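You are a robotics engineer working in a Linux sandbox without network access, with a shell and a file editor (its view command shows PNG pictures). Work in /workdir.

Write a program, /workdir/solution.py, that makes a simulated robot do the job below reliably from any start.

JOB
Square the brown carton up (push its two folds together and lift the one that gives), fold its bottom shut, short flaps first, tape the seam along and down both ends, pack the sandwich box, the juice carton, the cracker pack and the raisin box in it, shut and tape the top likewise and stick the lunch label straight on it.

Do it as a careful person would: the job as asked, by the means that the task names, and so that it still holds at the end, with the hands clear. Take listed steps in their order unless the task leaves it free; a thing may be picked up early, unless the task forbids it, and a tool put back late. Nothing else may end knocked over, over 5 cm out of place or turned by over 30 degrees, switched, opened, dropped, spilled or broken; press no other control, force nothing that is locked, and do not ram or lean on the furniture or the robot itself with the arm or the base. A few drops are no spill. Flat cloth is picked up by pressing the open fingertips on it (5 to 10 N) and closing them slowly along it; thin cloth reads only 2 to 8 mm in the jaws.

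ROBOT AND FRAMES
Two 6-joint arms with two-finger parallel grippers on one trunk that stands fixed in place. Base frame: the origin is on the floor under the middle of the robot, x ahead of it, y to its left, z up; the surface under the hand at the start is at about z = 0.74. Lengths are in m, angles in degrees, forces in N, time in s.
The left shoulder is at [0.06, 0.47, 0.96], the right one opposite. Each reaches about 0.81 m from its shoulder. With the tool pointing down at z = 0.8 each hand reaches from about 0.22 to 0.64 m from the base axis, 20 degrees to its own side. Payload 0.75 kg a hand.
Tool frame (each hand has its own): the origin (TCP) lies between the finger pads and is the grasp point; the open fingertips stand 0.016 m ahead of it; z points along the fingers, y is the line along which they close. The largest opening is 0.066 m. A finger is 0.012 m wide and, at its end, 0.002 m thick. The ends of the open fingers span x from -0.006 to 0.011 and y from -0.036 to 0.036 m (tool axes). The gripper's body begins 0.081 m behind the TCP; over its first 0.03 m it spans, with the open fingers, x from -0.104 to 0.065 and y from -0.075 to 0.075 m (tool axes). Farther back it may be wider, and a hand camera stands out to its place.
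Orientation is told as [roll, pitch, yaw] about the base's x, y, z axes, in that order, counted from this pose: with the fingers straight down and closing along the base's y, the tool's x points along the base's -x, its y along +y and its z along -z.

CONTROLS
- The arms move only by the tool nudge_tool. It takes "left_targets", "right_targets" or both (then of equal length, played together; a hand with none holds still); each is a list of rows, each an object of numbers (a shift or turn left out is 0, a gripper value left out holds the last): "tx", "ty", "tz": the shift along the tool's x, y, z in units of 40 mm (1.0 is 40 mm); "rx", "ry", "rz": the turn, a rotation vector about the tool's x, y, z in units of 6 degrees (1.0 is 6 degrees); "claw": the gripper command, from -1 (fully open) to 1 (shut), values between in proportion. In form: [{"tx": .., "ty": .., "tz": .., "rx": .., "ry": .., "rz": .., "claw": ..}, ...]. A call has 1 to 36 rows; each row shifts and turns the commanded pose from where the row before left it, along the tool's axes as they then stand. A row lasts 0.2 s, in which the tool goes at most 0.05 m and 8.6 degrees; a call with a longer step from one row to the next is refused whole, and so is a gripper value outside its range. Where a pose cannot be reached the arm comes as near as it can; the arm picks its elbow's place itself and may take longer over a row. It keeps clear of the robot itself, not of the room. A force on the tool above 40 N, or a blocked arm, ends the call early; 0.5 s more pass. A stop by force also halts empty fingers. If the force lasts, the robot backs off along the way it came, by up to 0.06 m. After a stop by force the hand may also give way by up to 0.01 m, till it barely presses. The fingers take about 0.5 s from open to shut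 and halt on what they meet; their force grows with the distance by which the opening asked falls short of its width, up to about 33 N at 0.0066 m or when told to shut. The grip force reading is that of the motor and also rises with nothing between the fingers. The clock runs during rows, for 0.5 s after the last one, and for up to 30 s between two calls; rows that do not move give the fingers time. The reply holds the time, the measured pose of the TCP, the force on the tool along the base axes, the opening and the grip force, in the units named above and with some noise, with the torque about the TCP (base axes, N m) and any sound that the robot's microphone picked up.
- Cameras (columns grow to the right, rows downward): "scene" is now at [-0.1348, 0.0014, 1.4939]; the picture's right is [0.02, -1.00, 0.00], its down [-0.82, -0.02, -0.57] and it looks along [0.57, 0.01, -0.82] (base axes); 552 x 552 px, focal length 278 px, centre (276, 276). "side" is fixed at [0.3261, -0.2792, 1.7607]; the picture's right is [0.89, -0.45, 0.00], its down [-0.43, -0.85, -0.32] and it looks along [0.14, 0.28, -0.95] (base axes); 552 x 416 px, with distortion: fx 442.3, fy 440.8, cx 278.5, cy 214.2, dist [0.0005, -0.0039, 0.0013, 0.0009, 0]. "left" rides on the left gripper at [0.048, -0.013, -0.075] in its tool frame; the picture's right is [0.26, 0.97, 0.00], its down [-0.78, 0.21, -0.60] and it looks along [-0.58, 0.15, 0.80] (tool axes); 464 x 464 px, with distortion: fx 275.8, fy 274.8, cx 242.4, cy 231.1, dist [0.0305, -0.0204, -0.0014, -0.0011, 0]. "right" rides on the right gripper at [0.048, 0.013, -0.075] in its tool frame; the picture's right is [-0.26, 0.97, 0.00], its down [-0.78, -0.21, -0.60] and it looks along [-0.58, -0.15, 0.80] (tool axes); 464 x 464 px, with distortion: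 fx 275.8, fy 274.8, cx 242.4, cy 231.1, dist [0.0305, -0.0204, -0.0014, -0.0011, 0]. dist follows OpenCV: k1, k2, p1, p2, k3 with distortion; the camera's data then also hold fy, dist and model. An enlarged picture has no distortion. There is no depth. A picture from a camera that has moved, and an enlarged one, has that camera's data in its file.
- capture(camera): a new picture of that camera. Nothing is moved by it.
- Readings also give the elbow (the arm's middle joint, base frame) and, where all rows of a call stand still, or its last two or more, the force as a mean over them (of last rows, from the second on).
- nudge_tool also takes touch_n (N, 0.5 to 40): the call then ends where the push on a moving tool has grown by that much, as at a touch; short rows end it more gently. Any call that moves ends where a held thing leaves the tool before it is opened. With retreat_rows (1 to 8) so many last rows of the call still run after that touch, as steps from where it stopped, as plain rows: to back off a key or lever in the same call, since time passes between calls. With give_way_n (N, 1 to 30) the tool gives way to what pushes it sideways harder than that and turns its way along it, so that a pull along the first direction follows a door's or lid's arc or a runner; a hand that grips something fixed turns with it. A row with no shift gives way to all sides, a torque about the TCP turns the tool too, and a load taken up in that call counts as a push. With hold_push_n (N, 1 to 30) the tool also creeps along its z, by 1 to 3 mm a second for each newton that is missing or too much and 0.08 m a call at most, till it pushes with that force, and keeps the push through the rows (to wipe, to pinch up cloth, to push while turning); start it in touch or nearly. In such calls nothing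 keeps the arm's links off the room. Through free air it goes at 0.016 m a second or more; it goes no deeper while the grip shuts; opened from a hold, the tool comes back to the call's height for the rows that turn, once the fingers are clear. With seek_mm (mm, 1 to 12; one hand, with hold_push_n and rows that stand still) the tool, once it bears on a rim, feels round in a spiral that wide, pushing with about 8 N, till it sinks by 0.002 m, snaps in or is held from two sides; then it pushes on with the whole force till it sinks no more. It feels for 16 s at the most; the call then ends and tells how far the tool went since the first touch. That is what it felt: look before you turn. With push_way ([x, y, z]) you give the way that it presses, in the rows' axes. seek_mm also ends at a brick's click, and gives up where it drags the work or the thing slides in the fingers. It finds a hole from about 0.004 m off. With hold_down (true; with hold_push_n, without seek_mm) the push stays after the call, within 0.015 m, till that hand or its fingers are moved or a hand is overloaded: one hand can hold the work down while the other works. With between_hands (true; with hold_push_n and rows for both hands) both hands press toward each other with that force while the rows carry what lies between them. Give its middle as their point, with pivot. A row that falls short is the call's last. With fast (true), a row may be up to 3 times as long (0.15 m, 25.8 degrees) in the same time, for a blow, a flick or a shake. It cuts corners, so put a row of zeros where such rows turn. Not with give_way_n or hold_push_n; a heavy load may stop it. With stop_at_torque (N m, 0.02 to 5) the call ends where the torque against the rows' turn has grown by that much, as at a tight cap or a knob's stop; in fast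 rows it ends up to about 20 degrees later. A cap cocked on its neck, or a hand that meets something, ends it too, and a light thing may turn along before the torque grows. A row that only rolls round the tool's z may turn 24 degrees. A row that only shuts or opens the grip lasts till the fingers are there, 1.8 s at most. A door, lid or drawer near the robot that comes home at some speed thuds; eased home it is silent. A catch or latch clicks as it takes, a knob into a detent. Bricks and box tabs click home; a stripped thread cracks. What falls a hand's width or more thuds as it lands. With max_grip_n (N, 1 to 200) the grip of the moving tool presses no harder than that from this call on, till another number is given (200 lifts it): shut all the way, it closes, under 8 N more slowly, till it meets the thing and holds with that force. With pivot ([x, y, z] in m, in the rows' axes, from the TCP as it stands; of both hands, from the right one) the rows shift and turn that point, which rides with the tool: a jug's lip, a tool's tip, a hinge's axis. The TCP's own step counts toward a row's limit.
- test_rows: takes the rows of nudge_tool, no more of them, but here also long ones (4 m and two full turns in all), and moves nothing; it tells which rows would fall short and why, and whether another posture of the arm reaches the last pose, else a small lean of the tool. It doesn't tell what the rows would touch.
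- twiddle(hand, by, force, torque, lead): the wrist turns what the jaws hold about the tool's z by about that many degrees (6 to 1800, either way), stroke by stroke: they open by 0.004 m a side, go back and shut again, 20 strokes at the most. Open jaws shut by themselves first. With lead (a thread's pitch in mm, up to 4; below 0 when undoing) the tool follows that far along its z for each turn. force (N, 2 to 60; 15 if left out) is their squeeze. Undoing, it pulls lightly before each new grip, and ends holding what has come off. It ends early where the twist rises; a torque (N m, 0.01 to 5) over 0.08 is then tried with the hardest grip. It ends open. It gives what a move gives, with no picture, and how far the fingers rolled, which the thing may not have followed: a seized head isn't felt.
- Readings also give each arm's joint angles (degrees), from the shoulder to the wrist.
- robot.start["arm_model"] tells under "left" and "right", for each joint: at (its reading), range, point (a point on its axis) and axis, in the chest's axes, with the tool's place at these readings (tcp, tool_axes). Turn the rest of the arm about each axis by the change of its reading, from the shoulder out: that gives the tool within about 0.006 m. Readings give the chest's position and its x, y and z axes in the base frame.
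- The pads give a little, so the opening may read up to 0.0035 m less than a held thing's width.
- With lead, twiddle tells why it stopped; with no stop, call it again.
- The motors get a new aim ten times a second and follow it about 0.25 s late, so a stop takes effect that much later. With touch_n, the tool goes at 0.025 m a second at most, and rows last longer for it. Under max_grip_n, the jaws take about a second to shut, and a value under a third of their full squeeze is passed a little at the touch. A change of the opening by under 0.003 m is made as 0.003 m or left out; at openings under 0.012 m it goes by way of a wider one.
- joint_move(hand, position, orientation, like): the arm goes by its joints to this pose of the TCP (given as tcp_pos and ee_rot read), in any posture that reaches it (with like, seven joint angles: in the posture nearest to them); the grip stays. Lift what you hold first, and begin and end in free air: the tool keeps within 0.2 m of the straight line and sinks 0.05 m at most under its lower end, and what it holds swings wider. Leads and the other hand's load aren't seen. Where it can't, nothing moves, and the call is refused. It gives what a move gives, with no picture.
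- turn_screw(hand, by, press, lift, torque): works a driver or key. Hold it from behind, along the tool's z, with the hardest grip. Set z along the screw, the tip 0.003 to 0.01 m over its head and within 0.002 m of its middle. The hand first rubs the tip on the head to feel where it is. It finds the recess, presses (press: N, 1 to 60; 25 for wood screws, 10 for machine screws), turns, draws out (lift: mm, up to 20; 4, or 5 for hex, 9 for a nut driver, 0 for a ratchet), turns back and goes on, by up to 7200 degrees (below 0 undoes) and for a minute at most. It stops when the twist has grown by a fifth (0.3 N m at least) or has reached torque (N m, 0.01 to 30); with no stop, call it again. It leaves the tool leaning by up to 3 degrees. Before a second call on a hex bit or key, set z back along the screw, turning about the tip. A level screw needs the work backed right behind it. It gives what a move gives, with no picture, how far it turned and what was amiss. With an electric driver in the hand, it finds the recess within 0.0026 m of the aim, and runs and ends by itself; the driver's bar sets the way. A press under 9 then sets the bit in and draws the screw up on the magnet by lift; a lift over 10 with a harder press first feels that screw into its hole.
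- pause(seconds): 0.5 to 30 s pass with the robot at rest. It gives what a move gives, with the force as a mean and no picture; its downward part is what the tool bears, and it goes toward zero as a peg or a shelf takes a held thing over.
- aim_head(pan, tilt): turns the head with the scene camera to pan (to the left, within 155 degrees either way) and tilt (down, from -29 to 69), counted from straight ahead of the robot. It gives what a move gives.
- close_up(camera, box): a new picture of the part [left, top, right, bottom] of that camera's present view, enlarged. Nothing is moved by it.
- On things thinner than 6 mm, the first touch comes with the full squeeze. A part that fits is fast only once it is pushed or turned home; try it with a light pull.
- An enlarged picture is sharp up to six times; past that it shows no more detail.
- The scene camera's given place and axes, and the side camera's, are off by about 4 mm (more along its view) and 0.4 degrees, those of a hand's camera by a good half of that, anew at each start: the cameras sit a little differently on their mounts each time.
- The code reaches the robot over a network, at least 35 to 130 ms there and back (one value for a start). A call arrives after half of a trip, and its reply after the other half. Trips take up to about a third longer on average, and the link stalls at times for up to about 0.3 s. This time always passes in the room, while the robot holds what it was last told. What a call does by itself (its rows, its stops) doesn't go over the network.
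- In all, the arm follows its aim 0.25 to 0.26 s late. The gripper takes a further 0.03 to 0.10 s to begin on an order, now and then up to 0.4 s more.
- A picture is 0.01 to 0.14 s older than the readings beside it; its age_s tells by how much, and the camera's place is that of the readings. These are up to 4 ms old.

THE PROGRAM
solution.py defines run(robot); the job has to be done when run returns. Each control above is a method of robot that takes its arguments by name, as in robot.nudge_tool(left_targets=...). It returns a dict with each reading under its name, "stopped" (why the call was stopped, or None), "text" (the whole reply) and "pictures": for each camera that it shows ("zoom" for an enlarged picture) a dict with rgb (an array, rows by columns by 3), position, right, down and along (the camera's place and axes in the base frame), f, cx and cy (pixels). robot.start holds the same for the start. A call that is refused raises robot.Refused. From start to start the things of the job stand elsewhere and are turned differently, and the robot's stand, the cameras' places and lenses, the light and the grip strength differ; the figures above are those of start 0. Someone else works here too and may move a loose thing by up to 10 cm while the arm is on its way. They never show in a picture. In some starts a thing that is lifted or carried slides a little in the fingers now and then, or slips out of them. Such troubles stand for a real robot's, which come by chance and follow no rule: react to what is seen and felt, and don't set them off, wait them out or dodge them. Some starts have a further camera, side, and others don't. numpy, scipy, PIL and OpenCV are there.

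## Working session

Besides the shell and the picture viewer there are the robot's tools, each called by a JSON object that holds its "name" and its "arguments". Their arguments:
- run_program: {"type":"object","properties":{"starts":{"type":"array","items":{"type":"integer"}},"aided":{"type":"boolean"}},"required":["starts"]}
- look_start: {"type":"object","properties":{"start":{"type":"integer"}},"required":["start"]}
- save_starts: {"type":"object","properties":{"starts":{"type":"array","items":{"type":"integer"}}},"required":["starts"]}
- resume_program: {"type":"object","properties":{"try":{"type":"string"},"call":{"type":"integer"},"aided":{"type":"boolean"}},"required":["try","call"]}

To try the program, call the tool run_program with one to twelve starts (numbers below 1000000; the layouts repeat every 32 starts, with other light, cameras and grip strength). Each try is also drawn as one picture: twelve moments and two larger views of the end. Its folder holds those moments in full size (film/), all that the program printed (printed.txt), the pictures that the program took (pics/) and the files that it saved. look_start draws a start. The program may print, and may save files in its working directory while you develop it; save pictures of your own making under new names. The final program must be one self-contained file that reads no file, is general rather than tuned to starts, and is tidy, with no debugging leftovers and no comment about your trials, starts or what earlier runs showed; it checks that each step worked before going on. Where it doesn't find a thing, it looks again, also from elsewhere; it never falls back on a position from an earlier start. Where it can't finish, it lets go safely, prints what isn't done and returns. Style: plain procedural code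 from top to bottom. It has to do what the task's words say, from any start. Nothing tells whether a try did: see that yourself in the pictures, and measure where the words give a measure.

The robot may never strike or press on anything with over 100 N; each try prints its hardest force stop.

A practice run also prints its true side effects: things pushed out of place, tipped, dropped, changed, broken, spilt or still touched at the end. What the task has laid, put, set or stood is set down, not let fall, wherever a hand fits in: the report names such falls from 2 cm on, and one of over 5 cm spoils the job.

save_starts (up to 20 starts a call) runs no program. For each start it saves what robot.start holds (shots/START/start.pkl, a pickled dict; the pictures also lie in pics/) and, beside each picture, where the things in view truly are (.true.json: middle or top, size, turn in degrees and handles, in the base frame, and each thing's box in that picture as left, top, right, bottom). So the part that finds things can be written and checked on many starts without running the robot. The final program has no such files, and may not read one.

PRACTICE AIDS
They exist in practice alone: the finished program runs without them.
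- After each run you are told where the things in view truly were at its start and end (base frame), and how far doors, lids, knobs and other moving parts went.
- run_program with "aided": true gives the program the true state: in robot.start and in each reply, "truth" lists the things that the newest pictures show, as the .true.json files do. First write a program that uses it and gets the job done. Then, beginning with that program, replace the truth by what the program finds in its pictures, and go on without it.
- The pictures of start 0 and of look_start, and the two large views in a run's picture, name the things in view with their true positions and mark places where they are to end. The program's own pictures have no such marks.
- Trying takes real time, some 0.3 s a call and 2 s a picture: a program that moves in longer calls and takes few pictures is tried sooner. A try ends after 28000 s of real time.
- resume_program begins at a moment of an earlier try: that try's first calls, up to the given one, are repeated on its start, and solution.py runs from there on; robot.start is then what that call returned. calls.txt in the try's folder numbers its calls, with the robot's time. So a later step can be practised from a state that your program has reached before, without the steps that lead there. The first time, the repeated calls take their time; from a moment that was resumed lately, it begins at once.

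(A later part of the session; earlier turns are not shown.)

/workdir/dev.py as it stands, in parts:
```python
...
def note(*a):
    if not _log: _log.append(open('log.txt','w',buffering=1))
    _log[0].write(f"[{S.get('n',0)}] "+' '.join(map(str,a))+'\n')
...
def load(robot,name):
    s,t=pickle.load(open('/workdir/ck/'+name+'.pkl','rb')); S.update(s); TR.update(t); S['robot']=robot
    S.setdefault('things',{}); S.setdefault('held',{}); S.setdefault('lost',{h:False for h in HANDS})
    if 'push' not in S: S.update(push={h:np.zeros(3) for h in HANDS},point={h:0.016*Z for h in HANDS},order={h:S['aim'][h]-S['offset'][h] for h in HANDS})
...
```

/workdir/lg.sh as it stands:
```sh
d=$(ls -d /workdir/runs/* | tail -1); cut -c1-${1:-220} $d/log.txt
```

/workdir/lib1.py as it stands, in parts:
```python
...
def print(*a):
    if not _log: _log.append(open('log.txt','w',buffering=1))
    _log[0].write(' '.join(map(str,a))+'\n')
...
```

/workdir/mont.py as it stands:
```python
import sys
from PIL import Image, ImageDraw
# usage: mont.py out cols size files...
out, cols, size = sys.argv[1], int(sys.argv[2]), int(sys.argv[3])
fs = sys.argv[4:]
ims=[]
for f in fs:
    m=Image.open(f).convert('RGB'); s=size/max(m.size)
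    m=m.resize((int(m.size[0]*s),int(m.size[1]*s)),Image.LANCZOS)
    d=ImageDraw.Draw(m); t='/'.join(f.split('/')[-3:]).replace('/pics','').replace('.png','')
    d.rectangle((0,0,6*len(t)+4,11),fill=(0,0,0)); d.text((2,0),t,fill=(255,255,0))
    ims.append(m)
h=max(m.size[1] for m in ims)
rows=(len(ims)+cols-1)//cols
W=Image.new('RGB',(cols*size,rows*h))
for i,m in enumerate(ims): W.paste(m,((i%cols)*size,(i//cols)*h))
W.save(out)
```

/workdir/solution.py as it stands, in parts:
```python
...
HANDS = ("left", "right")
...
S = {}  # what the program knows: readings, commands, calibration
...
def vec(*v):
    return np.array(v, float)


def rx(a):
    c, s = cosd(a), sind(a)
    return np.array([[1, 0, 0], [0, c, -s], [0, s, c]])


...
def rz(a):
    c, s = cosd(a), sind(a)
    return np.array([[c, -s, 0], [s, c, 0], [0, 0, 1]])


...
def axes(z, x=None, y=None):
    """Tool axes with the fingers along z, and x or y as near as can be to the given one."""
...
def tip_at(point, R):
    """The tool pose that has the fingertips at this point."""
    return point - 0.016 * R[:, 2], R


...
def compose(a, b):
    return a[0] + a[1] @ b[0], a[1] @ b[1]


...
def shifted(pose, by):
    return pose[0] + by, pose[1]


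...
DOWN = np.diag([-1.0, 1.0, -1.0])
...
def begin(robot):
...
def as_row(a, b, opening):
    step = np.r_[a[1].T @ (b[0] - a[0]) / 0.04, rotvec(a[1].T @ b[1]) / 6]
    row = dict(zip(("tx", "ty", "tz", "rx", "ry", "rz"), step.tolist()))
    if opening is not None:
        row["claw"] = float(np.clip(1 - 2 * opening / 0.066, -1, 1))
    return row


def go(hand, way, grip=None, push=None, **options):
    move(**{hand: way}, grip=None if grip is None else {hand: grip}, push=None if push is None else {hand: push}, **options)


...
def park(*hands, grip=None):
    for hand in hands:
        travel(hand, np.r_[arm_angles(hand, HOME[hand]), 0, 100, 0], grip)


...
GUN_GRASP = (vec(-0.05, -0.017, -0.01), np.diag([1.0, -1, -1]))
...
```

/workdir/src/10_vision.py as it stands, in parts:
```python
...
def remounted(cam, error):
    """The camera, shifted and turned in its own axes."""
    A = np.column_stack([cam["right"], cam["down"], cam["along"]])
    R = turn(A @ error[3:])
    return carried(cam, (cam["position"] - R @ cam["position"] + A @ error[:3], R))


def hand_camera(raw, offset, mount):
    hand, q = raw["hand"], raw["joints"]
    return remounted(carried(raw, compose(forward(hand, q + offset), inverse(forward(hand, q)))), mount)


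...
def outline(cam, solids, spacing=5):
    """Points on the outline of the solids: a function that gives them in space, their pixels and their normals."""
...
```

{"name": "run_program", "arguments": {"starts": [0,2,12], "aided": true}}

```text
start 0: the program ran to its end; ended at 176 s after 99 calls; force stops 0; side effects: none; picture: runs/054_start0/film.png
truly, at the start (base frame, m): brown carton middle [0.455, -0.082, 0.742], turned -106.0 degrees; sandwich box middle [0.504, 0.152, 0.764], turned -158.0 degrees; brown carton inside top [0.412, -0.07, 0.819], turned -106.0 degrees; juice carton middle [0.475, 0.225, 0.763], turned -158.0 degrees; cracker pack middle [0.448, 0.293, 0.758], turned -158.0 degrees; raisin box middle [0.422, 0.358, 0.755], turned -158.0 degrees; lunch label middle [0.543, -0.368, 0.815], turned -102.0 degrees; lunch tray middle [0.464, 0.253, 0.745], turned -158.0 degrees; brown carton front bottom flap middle [0.37, -0.057, 0.742], turned to 0.0 degrees (shut 90.0, open 0.0); brown carton left bottom flap middle [0.382, -0.029, 0.749], turned to 0.0 degrees (shut 90.0, open 0.0); brown carton back bottom flap middle [0.328, -0.201, 0.751], turned to 0.0 degrees (shut 90.0, open 0.0); brown carton left wall middle [0.463, -0.053, 0.749], turned to 2.0 degrees (shut 90.0, open 0.0); brown carton back wall middle [0.413, -0.226, 0.751], turned to 178.0 degrees (shut 90.0, open 0.0); brown carton left top flap middle [0.545, -0.077, 0.749], turned to 0.0 degrees (shut 90.0, open 0.0); brown carton front top flap middle [0.54, -0.107, 0.742], turned to 0.0 degrees (shut 90.0, open 0.0); brown carton back top flap middle [0.498, -0.251, 0.751], turned to 0.0 degrees (shut 90.0, open 0.0)
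truly, at the end (base frame, m): sandwich box middle [0.504, 0.152, 0.764], turned -158.0 degrees; brown carton inside top [0.412, -0.07, 0.819], turned -106.0 degrees; juice carton middle [0.475, 0.225, 0.763], turned -158.0 degrees; cracker pack middle [0.448, 0.293, 0.758], turned -158.0 degrees; raisin box middle [0.422, 0.358, 0.755], turned -158.0 degrees; lunch label middle [0.543, -0.368, 0.815], turned -102.0 degrees; red tape gun middle [0.371, -0.45, 0.769], turned -81.0 degrees; brown carton back bottom flap middle [0.328, -0.201, 0.751], turned to 0.0 degrees (shut 90.0, open 0.0); brown carton right wall middle [0.404, -0.255, 0.744], turned to 2.0 degrees (shut 90.0, open 0.0); brown carton back wall middle [0.413, -0.226, 0.751], turned to 178.0 degrees (shut 90.0, open 0.0); lunch tray middle [0.464, 0.253, 0.745], turned -158.0 degrees; brown carton right top flap middle [0.486, -0.278, 0.744], turned to -0.0 degrees (shut 90.0, open 0.0)
truly, parts that move: brown carton front bottom flap turns from 90 (shut) to 0 (open) degrees: 0 at the start, 0 to 0 on the way, 0 at the end; brown carton left bottom flap turns from 90 (shut) to 0 (open) degrees: 0 at the start, 0 to 0 on the way, 0 at the end; brown carton back bottom flap turns from 90 (shut) to 0 (open) degrees: 0 at the start, 0 to 0 on the way, 0 at the end; brown carton left wall turns from 90 (shut) to 0 (open) degrees: 2 at the start, 2 to 2 on the way, 2 at the end; brown carton back wall turns from 90 (shut) to 0 (open) degrees: 178 at the start, 178 to 178 on the way, 178 at the end; brown carton left top flap turns from 90 (shut) to 0 (open) degrees: 0 at the start, 0 to 0 on the way, 0 at the end; brown carton front top flap turns from 90 (shut) to 0 (open) degrees: 0 at the start,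 0 to 0 on the way, -0 at the end; brown carton back top flap turns from 90 (shut) to 0 (open) degrees: 0 at the start, 0 to 0 on the way, 0 at the end

start 2: the program ran to its end; ended at 146 s after 81 calls; force stops 0; side effects: none; picture: runs/054_start2/film.png
truly, at the start (base frame, m): brown carton middle [0.314, 0.016, 0.742], turned -100.0 degrees; sandwich box middle [0.466, 0.275, 0.764], turned -91.0 degrees; brown carton inside top [0.271, 0.024, 0.818], turned -100.0 degrees; juice carton middle [0.388, 0.276, 0.763], turned -91.0 degrees; cracker pack middle [0.315, 0.277, 0.758], turned -91.0 degrees; raisin box middle [0.245, 0.278, 0.755], turned -91.0 degrees; lunch label middle [0.412, -0.322, 0.815], turned -87.0 degrees; brown carton back wall middle [0.288, -0.132, 0.751], turned to 178.0 degrees (shut 90.0, open 0.0); brown carton back bottom flap middle [0.2, -0.116, 0.751], turned to 0.0 degrees (shut 90.0, open 0.0); brown carton left wall middle [0.32, 0.046, 0.748], turned to 2.0 degrees (shut 90.0, open 0.0); brown carton front bottom flap middle [0.227, 0.032, 0.742], turned to 0.0 degrees (shut 90.0, open 0.0); brown carton left bottom flap middle [0.236, 0.061, 0.748], turned to 0.0 degrees (shut 90.0, open 0.0); brown carton back top flap middle [0.375, -0.147, 0.751], turned to 0.0 degrees (shut 90.0, open 0.0); brown carton front top flap middle [0.402, 0.0, 0.742], turned to 0.0 degrees (shut 90.0, open 0.0); lunch tray middle [0.358, 0.277, 0.745], turned -91.0 degrees; brown carton left top flap middle [0.403, 0.031, 0.748], turned to 0.0 degrees (shut 90.0, open 0.0)
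truly, at the end (base frame, m): sandwich box middle [0.466, 0.275, 0.764], turned -91.0 degrees; brown carton inside top [0.271, 0.024, 0.818], turned -100.0 degrees; juice carton middle [0.388, 0.276, 0.763], turned -91.0 degrees; cracker pack middle [0.315, 0.277, 0.758], turned -91.0 degrees; raisin box middle [0.245, 0.278, 0.755], turned -91.0 degrees; lunch label middle [0.412, -0.322, 0.815], turned -87.0 degrees; red tape gun middle [0.267, -0.415, 0.769], turned -79.0 degrees; label feeder middle [0.438, -0.321, 0.777], turned -87.0 degrees; brown carton right wall middle [0.282, -0.161, 0.744], turned to 2.0 degrees (shut 90.0, open 0.0); brown carton right bottom flap middle [0.199, -0.146, 0.744], turned to -0.0 degrees (shut 90.0, open 0.0); brown carton right top flap middle [0.366, -0.176, 0.744], turned to -0.0 degrees (shut 90.0, open 0.0); brown carton back wall middle [0.288, -0.132, 0.751], turned to 178.0 degrees (shut 90.0, open 0.0); brown carton back bottom flap middle [0.2, -0.116, 0.751], turned to 0.0 degrees (shut 90.0, open 0.0); brown carton back top flap middle [0.375, -0.147, 0.751], turned to 0.0 degrees (shut 90.0, open 0.0); cane basket middle [0.495, -0.578, 0.76], turned -90.0 degrees; red napkin middle [0.523, -0.595, 0.765], its own corners [[0.47, -0.503, 0.746], [0.47, -0.648, 0.747], [0.55, -0.687, 0.789], [0.584, -0.507, 0.746]], 35% lying open
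truly, parts that move: brown carton back wall turns from 90 (shut) to 0 (open) degrees: 178 at the start, 178 to 178 on the way, 178 at the end; brown carton back bottom flap turns from 90 (shut) to 0 (open) degrees: 0 at the start, 0 to 0 on the way, 0 at the end; brown carton left wall turns from 90 (shut) to 0 (open) degrees: 2 at the start, 2 to 2 on the way, 2 at the end; brown carton front bottom flap turns from 90 (shut) to 0 (open) degrees: 0 at the start, 0 to 0 on the way, 0 at the end; brown carton left bottom flap turns from 90 (shut) to 0 (open) degrees: 0 at the start, 0 to 0 on the way, 0 at the end; brown carton back top flap turns from 90 (shut) to 0 (open) degrees: 0 at the start, 0 to 0 on the way, 0 at the end; brown carton front top flap turns from 90 (shut) to 0 (open) degrees: 0 at the start, 0 to 0 on the way, 0 at the end; brown carton left top flap turns from 90 (shut) to 0 (open) degrees: 0 at the start, 0 to 0 on the way, 0 at the end

start 12: the program ran to its end; ended at 175 s after 99 calls; force stops 0; side effects: none; picture: runs/054_start12/film.png
truly, at the start (base frame, m): brown carton middle [0.436, 0.092, 0.742], turned -92.0 degrees; sandwich box middle [0.323, 0.487, 0.764], turned 44.0 degrees; brown carton inside top [0.391, 0.094, 0.819], turned -92.0 degrees; juice carton middle [0.378, 0.431, 0.763], turned 44.0 degrees; cracker pack middle [0.429, 0.379, 0.758], turned 44.0 degrees; raisin box middle [0.478, 0.329, 0.755], turned 44.0 degrees; lunch label middle [0.448, -0.251, 0.815], turned -96.0 degrees; cane basket middle [0.545, -0.478, 0.76], turned -90.0 degrees; red napkin middle [0.573, -0.495, 0.765], its own corners [[0.52, -0.403, 0.746], [0.52, -0.548, 0.747], [0.6, -0.587, 0.789], [0.634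, -0.407, 0.746]], 35% lying open; lunch tray middle [0.399, 0.41, 0.745], turned 44.0 degrees; red tape gun middle [0.315, -0.28, 0.769], turned -92.0 degrees; brown carton left bottom flap middle [0.352, 0.125, 0.748], turned to 0.0 degrees (shut 90.0, open 0.0); label feeder middle [0.474, -0.254, 0.777], turned -96.0 degrees; brown carton left wall middle [0.437, 0.123, 0.748], turned to 2.0 degrees (shut 90.0, open 0.0); brown carton front bottom flap middle [0.347, 0.095, 0.742], turned to 0.0 degrees (shut 90.0, open 0.0); brown carton left top flap middle [0.522, 0.12, 0.748], turned to 0.0 degrees (shut 90.0, open 0.0)
truly, at the end (base frame, m): sandwich box middle [0.323, 0.487, 0.764], turned 44.0 degrees; brown carton inside top [0.391, 0.094, 0.819], turned -92.0 degrees; juice carton middle [0.378, 0.431, 0.763], turned 44.0 degrees; cracker pack middle [0.429, 0.379, 0.758], turned 44.0 degrees; raisin box middle [0.478, 0.329, 0.755], turned 44.0 degrees; lunch label middle [0.448, -0.251, 0.815], turned -96.0 degrees; red tape gun middle [0.31, -0.281, 0.769], turned -93.0 degrees; lunch tray middle [0.399, 0.41, 0.745], turned 44.0 degrees; label feeder middle [0.474, -0.254, 0.777], turned -96.0 degrees
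truly, parts that move: brown carton left bottom flap turns from 90 (shut) to 0 (open) degrees: 0 at the start, 0 to 0 on the way, 0 at the end; brown carton left wall turns from 90 (shut) to 0 (open) degrees: 2 at the start, 2 to 2 on the way, 2 at the end; brown carton front bottom flap turns from 90 (shut) to 0 (open) degrees: 0 at the start, 0 to 0 on the way, 0 at the end; brown carton left top flap turns from 90 (shut) to 0 (open) degrees: 0 at the start, 0 to 0 on the way, 0 at the end; brown carton back bottom flap turns from 90 (shut) to 0 (open) degrees: 0.5 at the start, 0.5 to 0.5 on the way, 0.5 at the end; brown carton back wall turns from 90 (shut) to 0 (open) degrees: 178 at the start, 178 to 178 on the way, 178 at the end; brown carton front top flap turns from 90 (shut) to 0 (open) degrees: 0 at the start, 0 to 0 on the way, 0 at the end; brown carton back top flap turns from 90 (shut) to 0 (open) degrees: 0 at the start, 0 to 0 on the way, 0 at the end
```

```bash
cd /workdir; for d in runs/054*; do echo $d; cut -c1-330 $d/log.txt; done
```

```text
runs/054_start0
[45] calibrated [ 0.0002  0.0001 -0.002   0.2262  0.1837  0.2083] [   0.437    -0.1533 -106.4874   -0.0945    0.2873   -0.5564   -0.6333    1.4167    2.4175    0.0007   -0.0003   -0.0005    0.0043   -0.0227   -0.0451] [   0.4359   -0.1568 -106.4973    0.8287    0.2674   -0.487    -3.1713    1.2496   -4.7026   -0.0012    0.0006  
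[45] clock 99.5
[48] ['brown carton', 'cane basket', 'cracker pack', 'inside', 'juice carton', 'label feeder', 'lunch label', 'lunch tray', 'raisin box', 'red napkin', 'red tape gun', 'sandwich box']
[51] 19 left q0 [ 38.  41.  65. -19.  65.  67.] q1 [ 38.  49.  69. -22.  54.  72.] minq5 54 minq3 65 jump 11
[55] sandwich box [0.504, 0.152, 0.764] [0.504, 0.152, 0.764]
[56] 23 left q0 [ 35.  28.  90. -23.  52.  69.] q1 [ 35.  37.  93. -29.  41.  77.] minq5 41 minq3 90 jump 11
[60] juice carton [0.475, 0.225, 0.763] [0.475, 0.225, 0.763]
[61] 23 left q0 [ 26.  21. 101. -13.  50.  56.] q1 [ 26.  32. 104. -16.  36.  61.] minq5 36 minq3 101 jump 13
[65] cracker pack [0.448, 0.293, 0.758] [0.448, 0.293, 0.758]
[66] 24 left q0 [ 17.  15. 111.  -4.  50.  42.] q1 [ 17.  27. 114.  -6.  35.  44.] minq5 35 minq3 111 jump 15
[70] raisin box [0.422, 0.358, 0.755] [0.422, 0.358, 0.755]
[72] 22 right q0 [ 34.  13. 136.  70. -40.  55.] q1 [ 30.  25. 131.  58. -41.  66.] minq5 40 minq3 131 jump 12
[76] 15 right q0 [ 13.   5. 131.   0.  44. -87.] q1 [  1. -10. 113.   0.  77. -99.] minq5 28 minq3 113 jump 16
[82] [0.372, -0.45, 0.769] [ 0.372 -0.45   0.769]
[86] width 0.0195
[87] held 2 [0.385, -0.508, 1.013] -80.0 1 [ 0.0483 -0.0198 -0.0131] [ -0. -43.   0.] 0.0195 [  0. -11. 114.   3.  76. -94.]
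[88] 24 right q0 [ 65.  -3. 117. -16.  91. -32.] q1 [ 65.  -3. 117. -16.  91. -32.] minq5 91 minq3 117 jump 0
[90] held 1 [0.236, -0.309, 1.004] -79.0 28 [ 0.0498 -0.0198 -0.0137] [ 0. 13.  1.] 0.0195 [ 64.  -4. 117. -13.  90. -27.]
[90] 22 right q0 [  6. -43. 139.  46.  74. -83.] q1 [  6. -43. 139.  46.  74. -83.] minq5 74 minq3 139 jump 0
[92] held 3 [0.231, -0.357, 1.019] -101.0 47 [ 0.0506 -0.017  -0.0084] [  1. -43.   0.] 0.0195 [  5. -43. 139.  49.  73. -78.]
[99] [0.371, -0.45, 0.769] [ 0.372 -0.45   0.769] -81.0 175.9
runs/054_start12
[45] calibrated [-0.0014  0.0005  0.0003  0.1002 -0.2002 -0.0745] [  0.4381   0.017  -91.9055  -1.8154  -0.2203   0.0364   3.4237   0.3709  -1.4877   0.0009   0.0004   0.0011  -0.0299   0.0584   0.0438] [  0.4381   0.0175 -91.6457  -0.1636   0.137   -0.2806   0.8782  -0.9716   1.0673  -0.0003   0.0002  -0.0012  -0.0237  -0.0443 
[45] clock 93.0
[48] ['brown carton', 'cane basket', 'cracker pack', 'inside', 'juice carton', 'label feeder', 'leaflet', 'lunch label', 'lunch tray', 'raisin box', 'red napkin', 'red tape gun', 'sandwich box']
[51] 14 left q0 [  -8.    0.  131.   13.   66. -151.] q1 [  -8.   16.  134.   16.   47. -156.] minq5 47 minq3 131 jump 18
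[55] sandwich box [0.323, 0.487, 0.764] [0.323, 0.487, 0.764]
[56] 21 left q0 [   2.   10.  118.   17.   68. -143.] q1 [   2.   23.  121.   20.   53. -149.] minq5 53 minq3 118 jump 15
[60] juice carton [0.378, 0.431, 0.763] [0.378, 0.431, 0.763]
[61] 21 left q0 [  12.   17.  109.   12.   63. -130.] q1 [  12.   28.  112.   14.   49. -134.] minq5 49 minq3 109 jump 14
[65] cracker pack [0.429, 0.379, 0.758] [0.429, 0.379, 0.758]
[66] 23 left q0 [19. 25. 95. -5. 58. 66.] q1 [19. 35. 98. -6. 45. 67.] minq5 45 minq3 95 jump 13
[70] raisin box [0.478, 0.329, 0.755] [0.478, 0.329, 0.755]
[72] 21 right q0 [ 62.  13. 136.  91. -51.  52.] q1 [ 56.  24. 133.  78. -49.  63.] minq5 49 minq3 133 jump 12
[76] 22 right q0 [ 45.  12. 121.   0.  47. -43.] q1 [ 37. -10. 113.   0.  77. -51.] minq5 33 minq3 113 jump 14
[82] [0.315, -0.28, 0.769] [ 0.315 -0.28   0.769]
[86] width 0.02
[87] held 2 [0.309, -0.343, 1.004] -92.0 7 [ 0.0523 -0.0131 -0.0066] [  0. -37.  -0.] 0.02 [ 37. -10. 114.  -1.  78. -52.]
[88] 24 right q0 [ 74.  18.  89.  -7. 102. -14.] q1 [ 74.  18.  89.  -7. 102. -14.] minq5 102 minq3 89 jump 0
[90] held 1 [0.191, -0.193, 1.0] -92.0 22 [ 0.052  -0.0135 -0.007 ] [ 0.  6. -0.] 0.02 [ 74.  17.  90.  -8. 102. -16.]
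[90] 23 right q0 [ 55. -36. 135.  27.  41. -39.] q1 [ 55. -36. 135.  27.  41. -39.] minq5 41 minq3 135 jump 0
[92] held 3 [0.185, -0.235, 1.019] -101.0 54 [ 0.0528 -0.0132 -0.0079] [  1. -36.  -0.] 0.02 [ 56. -36. 136.  26.  42. -40.]
[99] [0.31, -0.281, 0.769] [ 0.315 -0.28   0.769] -93.0 174.7
runs/054_start2
[45] calibrated [ 0.0003 -0.0013 -0.0006  0.1805  0.1438  0.003 ] [   0.3021   -0.057  -100.377     0.69      0.3534   -0.8232   -2.0713    1.1027    2.865    -0.0005   -0.0012   -0.001     0.2367   -0.0353   -0.042 ] [   0.3021   -0.0571 -100.3055    0.3027   -0.0391    0.2437   -0.7423   -1.2579   -2.8878   -0.0026    0.0002  
[45] clock 95.6
[48] ['brown carton', 'cane basket', 'cracker pack', 'inside', 'juice carton', 'label feeder', 'leaflet', 'lunch label', 'lunch tray', 'raisin box', 'red napkin', 'red tape gun', 'sandwich box', 'teal t-shirt']
[51] 22 left q0 [ 22.  24.  95.  23.  55. -81.] q1 [ 22.  34.  99.  28.  44. -89.] minq5 44 minq3 95 jump 12
[55] sandwich box [0.466, 0.275, 0.764] [0.466, 0.275, 0.764]
[56] 21 left q0 [ 36.  19. 105. -19.  70. 133.] q1 [ 36.  30. 108. -22.  57. 139.] minq5 57 minq3 105 jump 13
[60] juice carton [0.388, 0.276, 0.763] [0.388, 0.276, 0.763]
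[61] 21 left q0 [ 39.   7. 122. -12.  59. 135.] q1 [ 39.  21. 126. -15.  43. 140.] minq5 43 minq3 122 jump 16
[65] cracker pack [0.315, 0.277, 0.758] [0.315, 0.277, 0.758]
[66] 17 left q0 [ 46.  -2. 135.  -5.  51. 138.] q1 [ 46.  15. 139.  -7.  30. 142.] minq5 30 minq3 135 jump 20
[70] raisin box [0.245, 0.278, 0.755] [0.245, 0.278, 0.755]
[72] 15 right q0 [ 55.  -1. 159.  67. -46.  66.] q1 [ 47.  17. 155.  48. -52.  83.] minq5 46 minq3 155 jump 18
[76] 6 right q0 [ 29.  -9. 148.   0.  41. -72.] q1 [ 12. -30. 130.   0.  80. -89.] minq5 18 minq3 130 jump 23
[81] right hand out of reach, approached as far as the arm can: row 3 (row 3: the arm would meet the robot's body; short by 0.005 m and 0.0 degrees)
[81] ack (most recent call last):
  File "solution.py", line 956, in run
    try: main(robot)
         ~~~~^^^^^^^
  File "solution.py", line 1087, in main
    go('right',shifted(way[0],0.03*Z)); keep('gun 3',raw_hand_picture('right')); g=TR['red tape gun']; note(g['centre'],G[0]); G=(vec(*g['centre']),rz(g['yaw']))
    ~~^^^^^^^^^^^^^^^^^^^^^^^^^^^^^^^^
  File "solution.py", line 347, in go
    move(**{hand: way}, grip=None if grip is None else {hand: grip}, push=None if push is None else {hand: push}, **options)
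    ~~~~^^^^^^^^^^^^^^^^^^^^^^^^^^^^^^^^^^^^^^^^^^^^^^^^^^^^^^^^^^^^^^^^^^^^^^^^^^^^^^^^^^^^^^^^^^^^^^^^^^^^^^^^^^^^^^^^^^^^
  File "solution.py", line 318, in move
    play(orders, grip or {}, options)
    ~~~~^^^^^^^^^^^^^^^^^^^^^^^^^^^^^
  File "solution.py", line 333, in play
    raise stop(reply["stopped"] or "out of reach")
<run_path>.Trouble: a hand was stopped: out of reach
```

```bash
cd /workdir
cat exp_head.py - > exp.py <<'E'
import re
def main(robot):
    begin(robot); park(*HANDS,grip=0)
    def probe(hand,poses):
        line=[S['sent'][hand]]+poses
        t=robot.test_rows(**{hand+'_targets':[as_row(a,b,None) for a,b in zip(line,line[1:])]})['text']
        return t
    go('right',(vec(0.3,-0.3,1.0),DOWN))
    note(probe('right',[(vec(0.15,-0.3,0.95),DOWN),(vec(0.15,-0.3,0.76),DOWN)])[:500])
    for y in (0,-0.1,-0.2,-0.3,-0.35,-0.4,-0.45,-0.5):
        out=[]
        for x in (0.1,0.14,0.16,0.18,0.2,0.22,0.24):
            R=axes(-Z-0.7*X+(0.7*Y if y>-0.25 else 0),x=Z)
            t=probe('right',[tip_at(vec(x+0.05,y,0.98),R),tip_at(vec(x,y,0.94),R),tip_at(vec(x,y,0.74),R)])
            m=re.findall(r'row (\d): ([^;]*); short by ([\d.]+)',t); out.append(' '.join(f"r{a}{'B' if 'body' in b else '?'}{0.74+float(c):.3f}" for a,b,c in m) or '-')
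        note(y,out)
    for gx,gy,yaw in ((0.267,-0.415,-79),(0.267,-0.3,-90),(0.267,-0.36,-105),(0.29,-0.415,-79),(0.31,-0.415,-79),(0.255,-0.45,-80)):
        out=[]
        for tilt in (0,10,20,30):
            g=compose(compose((vec(gx,gy,0.769),rz(yaw)),(GUN_GRASP[0],rx(-tilt))),(0*Z,GUN_GRASP[1]))
            t=probe('right',[shifted(g,0.12*Z),g]); m=re.findall(r'row (\d): ([^;]*); short by ([\d.]+)',t); out.append(' '.join(f"r{a}{'B' if 'body' in b else '?'}{float(c):.3f}" for a,b,c in m) or '-')
        note(gx,gy,yaw,out)
E
cat src/[0-8]*.py dev.py exp.py > solution.py; python3 - <<'E'
import pickle
D=pickle.load(open('/workdir/runs/054_start2/data.pkl','rb'))
for k,v in D['right'][1].items():
    if 'flap' not in k and 'wall' not in k and k in('cane basket','leaflet','teal t-shirt','label feeder','red tape gun'): print(str(v)[:400])
E
python3 mont.py v/a.png 4 400 $(ls runs/054_start2/pics/*.png | tail -17 | head -16)
```

```text
{'name': 'red tape gun', 'centre': [0.267, -0.415, 0.769], 'size': [0.307, 0.125, 0.058], 'yaw': -79.0, 'tilt': 0, 'foot_top_z': [0.74, 0.798], 'handles': [[0.232, -0.327, 0.769]], 'n': 48}
{'name': 'label feeder', 'centre': [0.438, -0.321, 0.777], 'size': [0.12, 0.118, 0.075], 'yaw': -87.0, 'tilt': 0, 'foot_top_z': [0.74, 0.815], 'n': 48}
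{'name': 'cane basket', 'centre': [0.495, -0.578, 0.76], 'size': [0.214, 0.214, 0.04], 'yaw': -90.0, 'tilt': 0, 'foot_top_z': [0.74, 0.78], 'n': 38}
{'name': 'leaflet', 'centre': [0.668, -0.023, 0.873], 'size': [0.42, 0.193, 0.265], 'yaw': -93.0, 'tilt': 0, 'foot_top_z': [0.74, 1.005], 'n': 30}
{'name': 'teal t-shirt', 'centre': [0.658, 0.409, 0.788], 'corners': [[0.805, 0.344, 0.751], [0.758, 0.493, 0.746], [0.582, 0.472, 0.805], [0.586, 0.318, 0.747]], 'top_z': 0.888, 'own_corners': [[0.666, 0.315, 0.748], [0.639, 0.419, 0.746], [0.787, 0.328, 0.756], [0.598, 0.34, 0.745]], 'lies_open': 0.12, 'neck': [0.69, 0.519, 0.749], 'n': 19}
```

{"name": "run_program", "arguments": {"starts": [2]}}

```text
start 2: the program ran to its end; ended at 16 s after 86 calls; force stops 0; side effects: none; picture: runs/055_start2/film.png
truly, at the start (base frame, m): brown carton middle [0.314, 0.016, 0.742], turned -100.0 degrees; sandwich box middle [0.466, 0.275, 0.764], turned -91.0 degrees; brown carton inside top [0.271, 0.024, 0.818], turned -100.0 degrees; juice carton middle [0.388, 0.276, 0.763], turned -91.0 degrees; cracker pack middle [0.315, 0.277, 0.758], turned -91.0 degrees; raisin box middle [0.245, 0.278, 0.755], turned -91.0 degrees; lunch label middle [0.412, -0.322, 0.815], turned -87.0 degrees; brown carton back wall middle [0.288, -0.132, 0.751], turned to 178.0 degrees (shut 90.0, open 0.0); brown carton back bottom flap middle [0.2, -0.116, 0.751], turned to 0.0 degrees (shut 90.0, open 0.0); brown carton left wall middle [0.32, 0.046, 0.748], turned to 2.0 degrees (shut 90.0, open 0.0); brown carton front bottom flap middle [0.227, 0.032, 0.742], turned to 0.0 degrees (shut 90.0, open 0.0); brown carton left bottom flap middle [0.236, 0.061,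 0.748], turned to 0.0 degrees (shut 90.0, open 0.0); brown carton back top flap middle [0.375, -0.147, 0.751], turned to 0.0 degrees (shut 90.0, open 0.0); brown carton front top flap middle [0.402, 0.0, 0.742], turned to 0.0 degrees (shut 90.0, open 0.0); lunch tray middle [0.358, 0.277, 0.745], turned -91.0 degrees; brown carton left top flap middle [0.403, 0.031, 0.748], turned to 0.0 degrees (shut 90.0, open 0.0)
truly, at the end (base frame, m): brown carton middle [0.314, 0.016, 0.742], turned -100.0 degrees; sandwich box middle [0.466, 0.275, 0.764], turned -91.0 degrees; brown carton inside top [0.271, 0.024, 0.818], turned -100.0 degrees; juice carton middle [0.388, 0.276, 0.763], turned -91.0 degrees; cracker pack middle [0.315, 0.277, 0.758], turned -91.0 degrees; raisin box middle [0.245, 0.278, 0.755], turned -91.0 degrees; lunch label middle [0.412, -0.322, 0.815], turned -87.0 degrees; label feeder middle [0.438, -0.321, 0.777], turned -87.0 degrees; red tape gun middle [0.267, -0.415, 0.769], turned -79.0 degrees; brown carton right wall middle [0.282, -0.161, 0.744], turned to 2.0 degrees (shut 90.0, open 0.0); brown carton right top flap middle [0.366, -0.176, 0.744], turned to -0.0 degrees (shut 90.0, open 0.0); brown carton back wall middle [0.288, -0.132, 0.751], turned to 178.0 degrees (shut 90.0, open 0.0); brown carton back top flap middle [0.375, -0.147, 0.751], turned to 0.0 degrees (shut 90.0, open 0.0); brown carton back bottom flap middle [0.2, -0.116, 0.751], turned to 0.0 degrees (shut 90.0, open 0.0); lunch tray middle [0.358, 0.277, 0.745], turned -91.0 degrees; brown carton front top flap middle [0.402, 0.0, 0.742], turned to 0.0 degrees (shut 90.0, open 0.0)
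truly, parts that move: brown carton back wall turns from 90 (shut) to 0 (open) degrees: 178 at the start, 178 to 178 on the way, 178 at the end; brown carton back bottom flap turns from 90 (shut) to 0 (open) degrees: 0 at the start, 0 to 0 on the way, 0 at the end; brown carton left wall turns from 90 (shut) to 0 (open) degrees: 2 at the start, 2 to 2 on the way, 2 at the end; brown carton front bottom flap turns from 90 (shut) to 0 (open) degrees: 0 at the start, 0 to 0 on the way, 0 at the end; brown carton left bottom flap turns from 90 (shut) to 0 (open) degrees: 0 at the start, 0 to 0 on the way, 0 at the end; brown carton back top flap turns from 90 (shut) to 0 (open) degrees: 0 at the start, 0 to 0 on the way, 0 at the end; brown carton front top flap turns from 90 (shut) to 0 (open) degrees: 0 at the start, 0 to 0 on the way, 0 at the end; brown carton left top flap turns from 90 (shut) to 0 (open) degrees: 0 at the start, 0 to 0 on the way, 0 at the end
```

```bash
cd /workdir && ./lg.sh 500
```

```text
[5] right hand would fall short: row 2 (row 2: the arm would meet the robot's body; short by 0.095 m and 0.0 degrees; no clear posture reaches the last pose from here)
[5] 0 ['r3B0.840', 'r3B0.840', 'r3B0.840', 'r3B0.833', '-', '-', '-']
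[5] -0.1 ['r3B0.840', 'r3B0.840', 'r3B0.840', 'r3B0.833', '-', '-', '-']
[5] -0.2 ['r3B0.840', 'r3B0.840', 'r3B0.840', 'r3B0.833', '-', '-', '-']
[5] -0.3 ['r3B0.840', 'r3B0.840', 'r3B0.840', 'r3B0.835', '-', '-', '-']
[5] -0.35 ['r3B0.840', 'r3B0.840', 'r3B0.840', 'r3B0.835', '-', '-', '-']
[5] -0.4 ['r3B0.916', 'r3B0.898', 'r3B0.873', 'r3B0.835', '-', '-', '-']
[5] -0.45 ['r2B0.756', 'r3B0.915', 'r3B0.898', 'r3B0.835', '-', '-', '-']
[5] -0.5 ['r2B0.753', 'r3B0.920', 'r3B0.904', 'r3B0.835', '-', '-', '-']
[5] 0.267 -0.415 -79 ['r2B0.005', '-', '-', '-']
[5] 0.267 -0.3 -90 ['r2B0.004', '-', '-', '-']
[5] 0.267 -0.36 -105 ['-', '-', '-', '-']
[5] 0.29 -0.415 -79 ['-', '-', '-', '-']
[5] 0.31 -0.415 -79 ['-', '-', '-', '-']
[5] 0.255 -0.45 -80 ['r2B0.057', '-', '-', '-']
```

View /workdir/v/a.png

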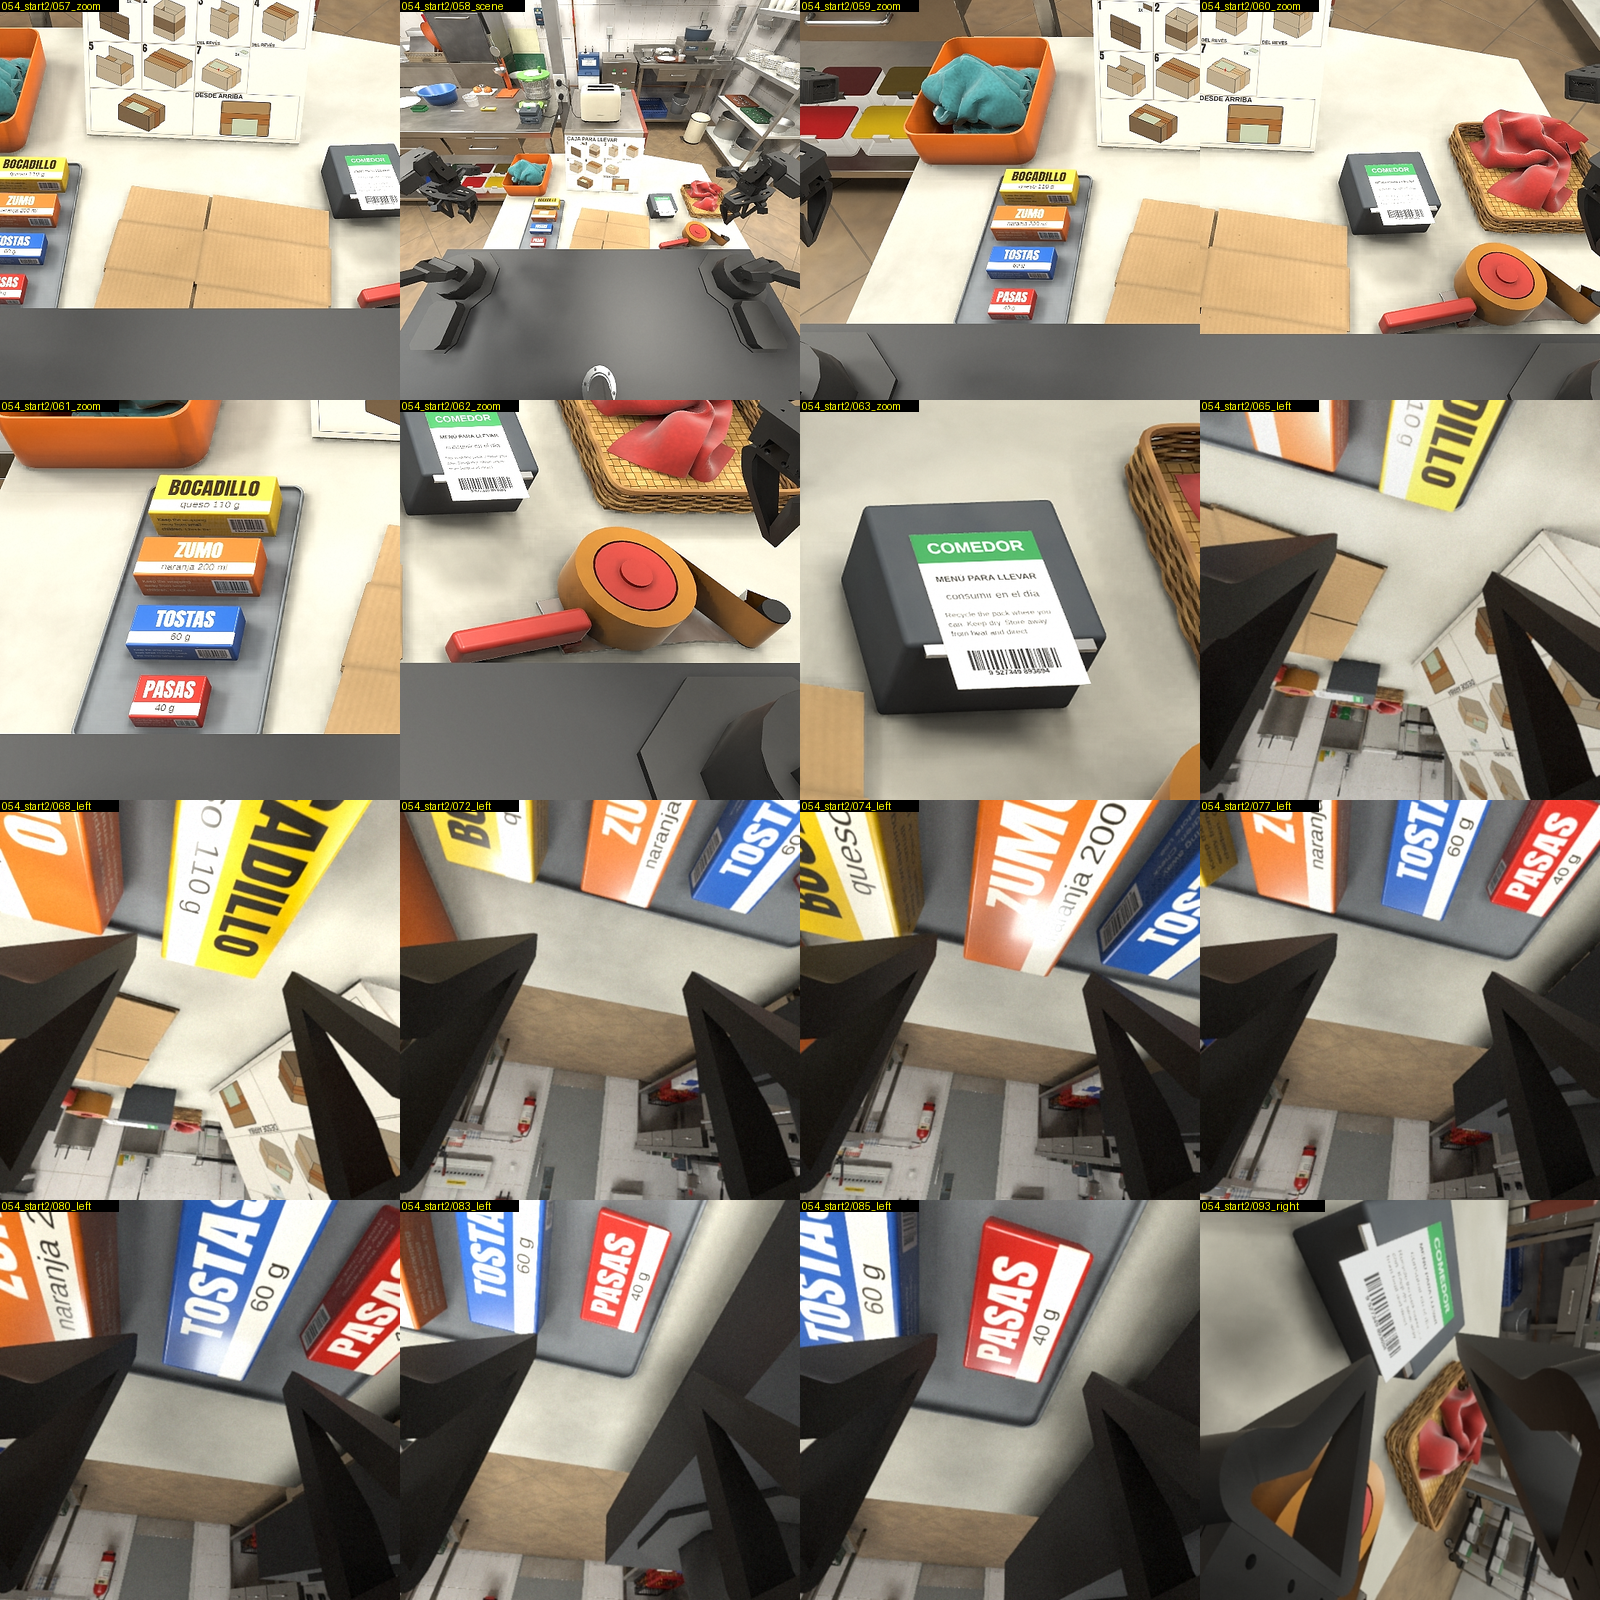

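```bash
cd /workdir && cat > off.py <<'E'
import pickle,sys,glob,time,warnings
warnings.filterwarnings('ignore')
for f in sorted(glob.glob('/workdir/src/[0-8]*.py')): exec(open(f).read())
np.set_printoptions(precision=4,suppress=True,linewidth=200)
def note(*a): print(*a)
def data(s):
    return pickle.load(open(sorted(glob.glob(f'/workdir/runs/05[46]_start{s}/data.pkl')+glob.glob(f'/workdir/runs/057_start{s}/data.pkl'))[-1],'rb'))
def calibrated(D,tag):
    p=dict(D[tag][0]); head,offset,mount=D['cal']
    return hand_camera(p,offset[p['hand']],mount[p['hand']]) if 'hand' in p else remounted(p,head)
def sheet(ims,cols,size=400,out='/workdir/v/a.png'):
    ims=[cv2.resize(np.ascontiguousarray(i if i.ndim==3 else np.dstack([i]*3)).astype(np.uint8),(size,size),interpolation=cv2.INTER_AREA) for i in ims]; ims+=[ims[0]*0]*(-len(ims)%cols)
    cv2.imwrite(out,np.vstack([np.hstack(ims[i:i+cols]) for i in range(0,len(ims),cols)])[...,::-1])
def drawn(cam,solids,col=(0,255,0),im=None):
    im=cam['rgb'].copy() if im is None else im
    for p in outline(cam,np.array(solids),3)[1]: cv2.circle(im,(int(p[0]),int(p[1])),1,col,-1)
    return im
E
python3 - <<'E'
exec(open('/workdir/off.py').read())
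ims=[]
for s in (0,12):
    D=data(s); print(D['gun'][0]['rgb'].shape)
    ims+=[D[k][0]['rgb'] for k in ('gun 8','held 2','held 1','held 3')]
sheet(ims,4)
E
```

```text
(552, 552, 3)
(552, 552, 3)
```

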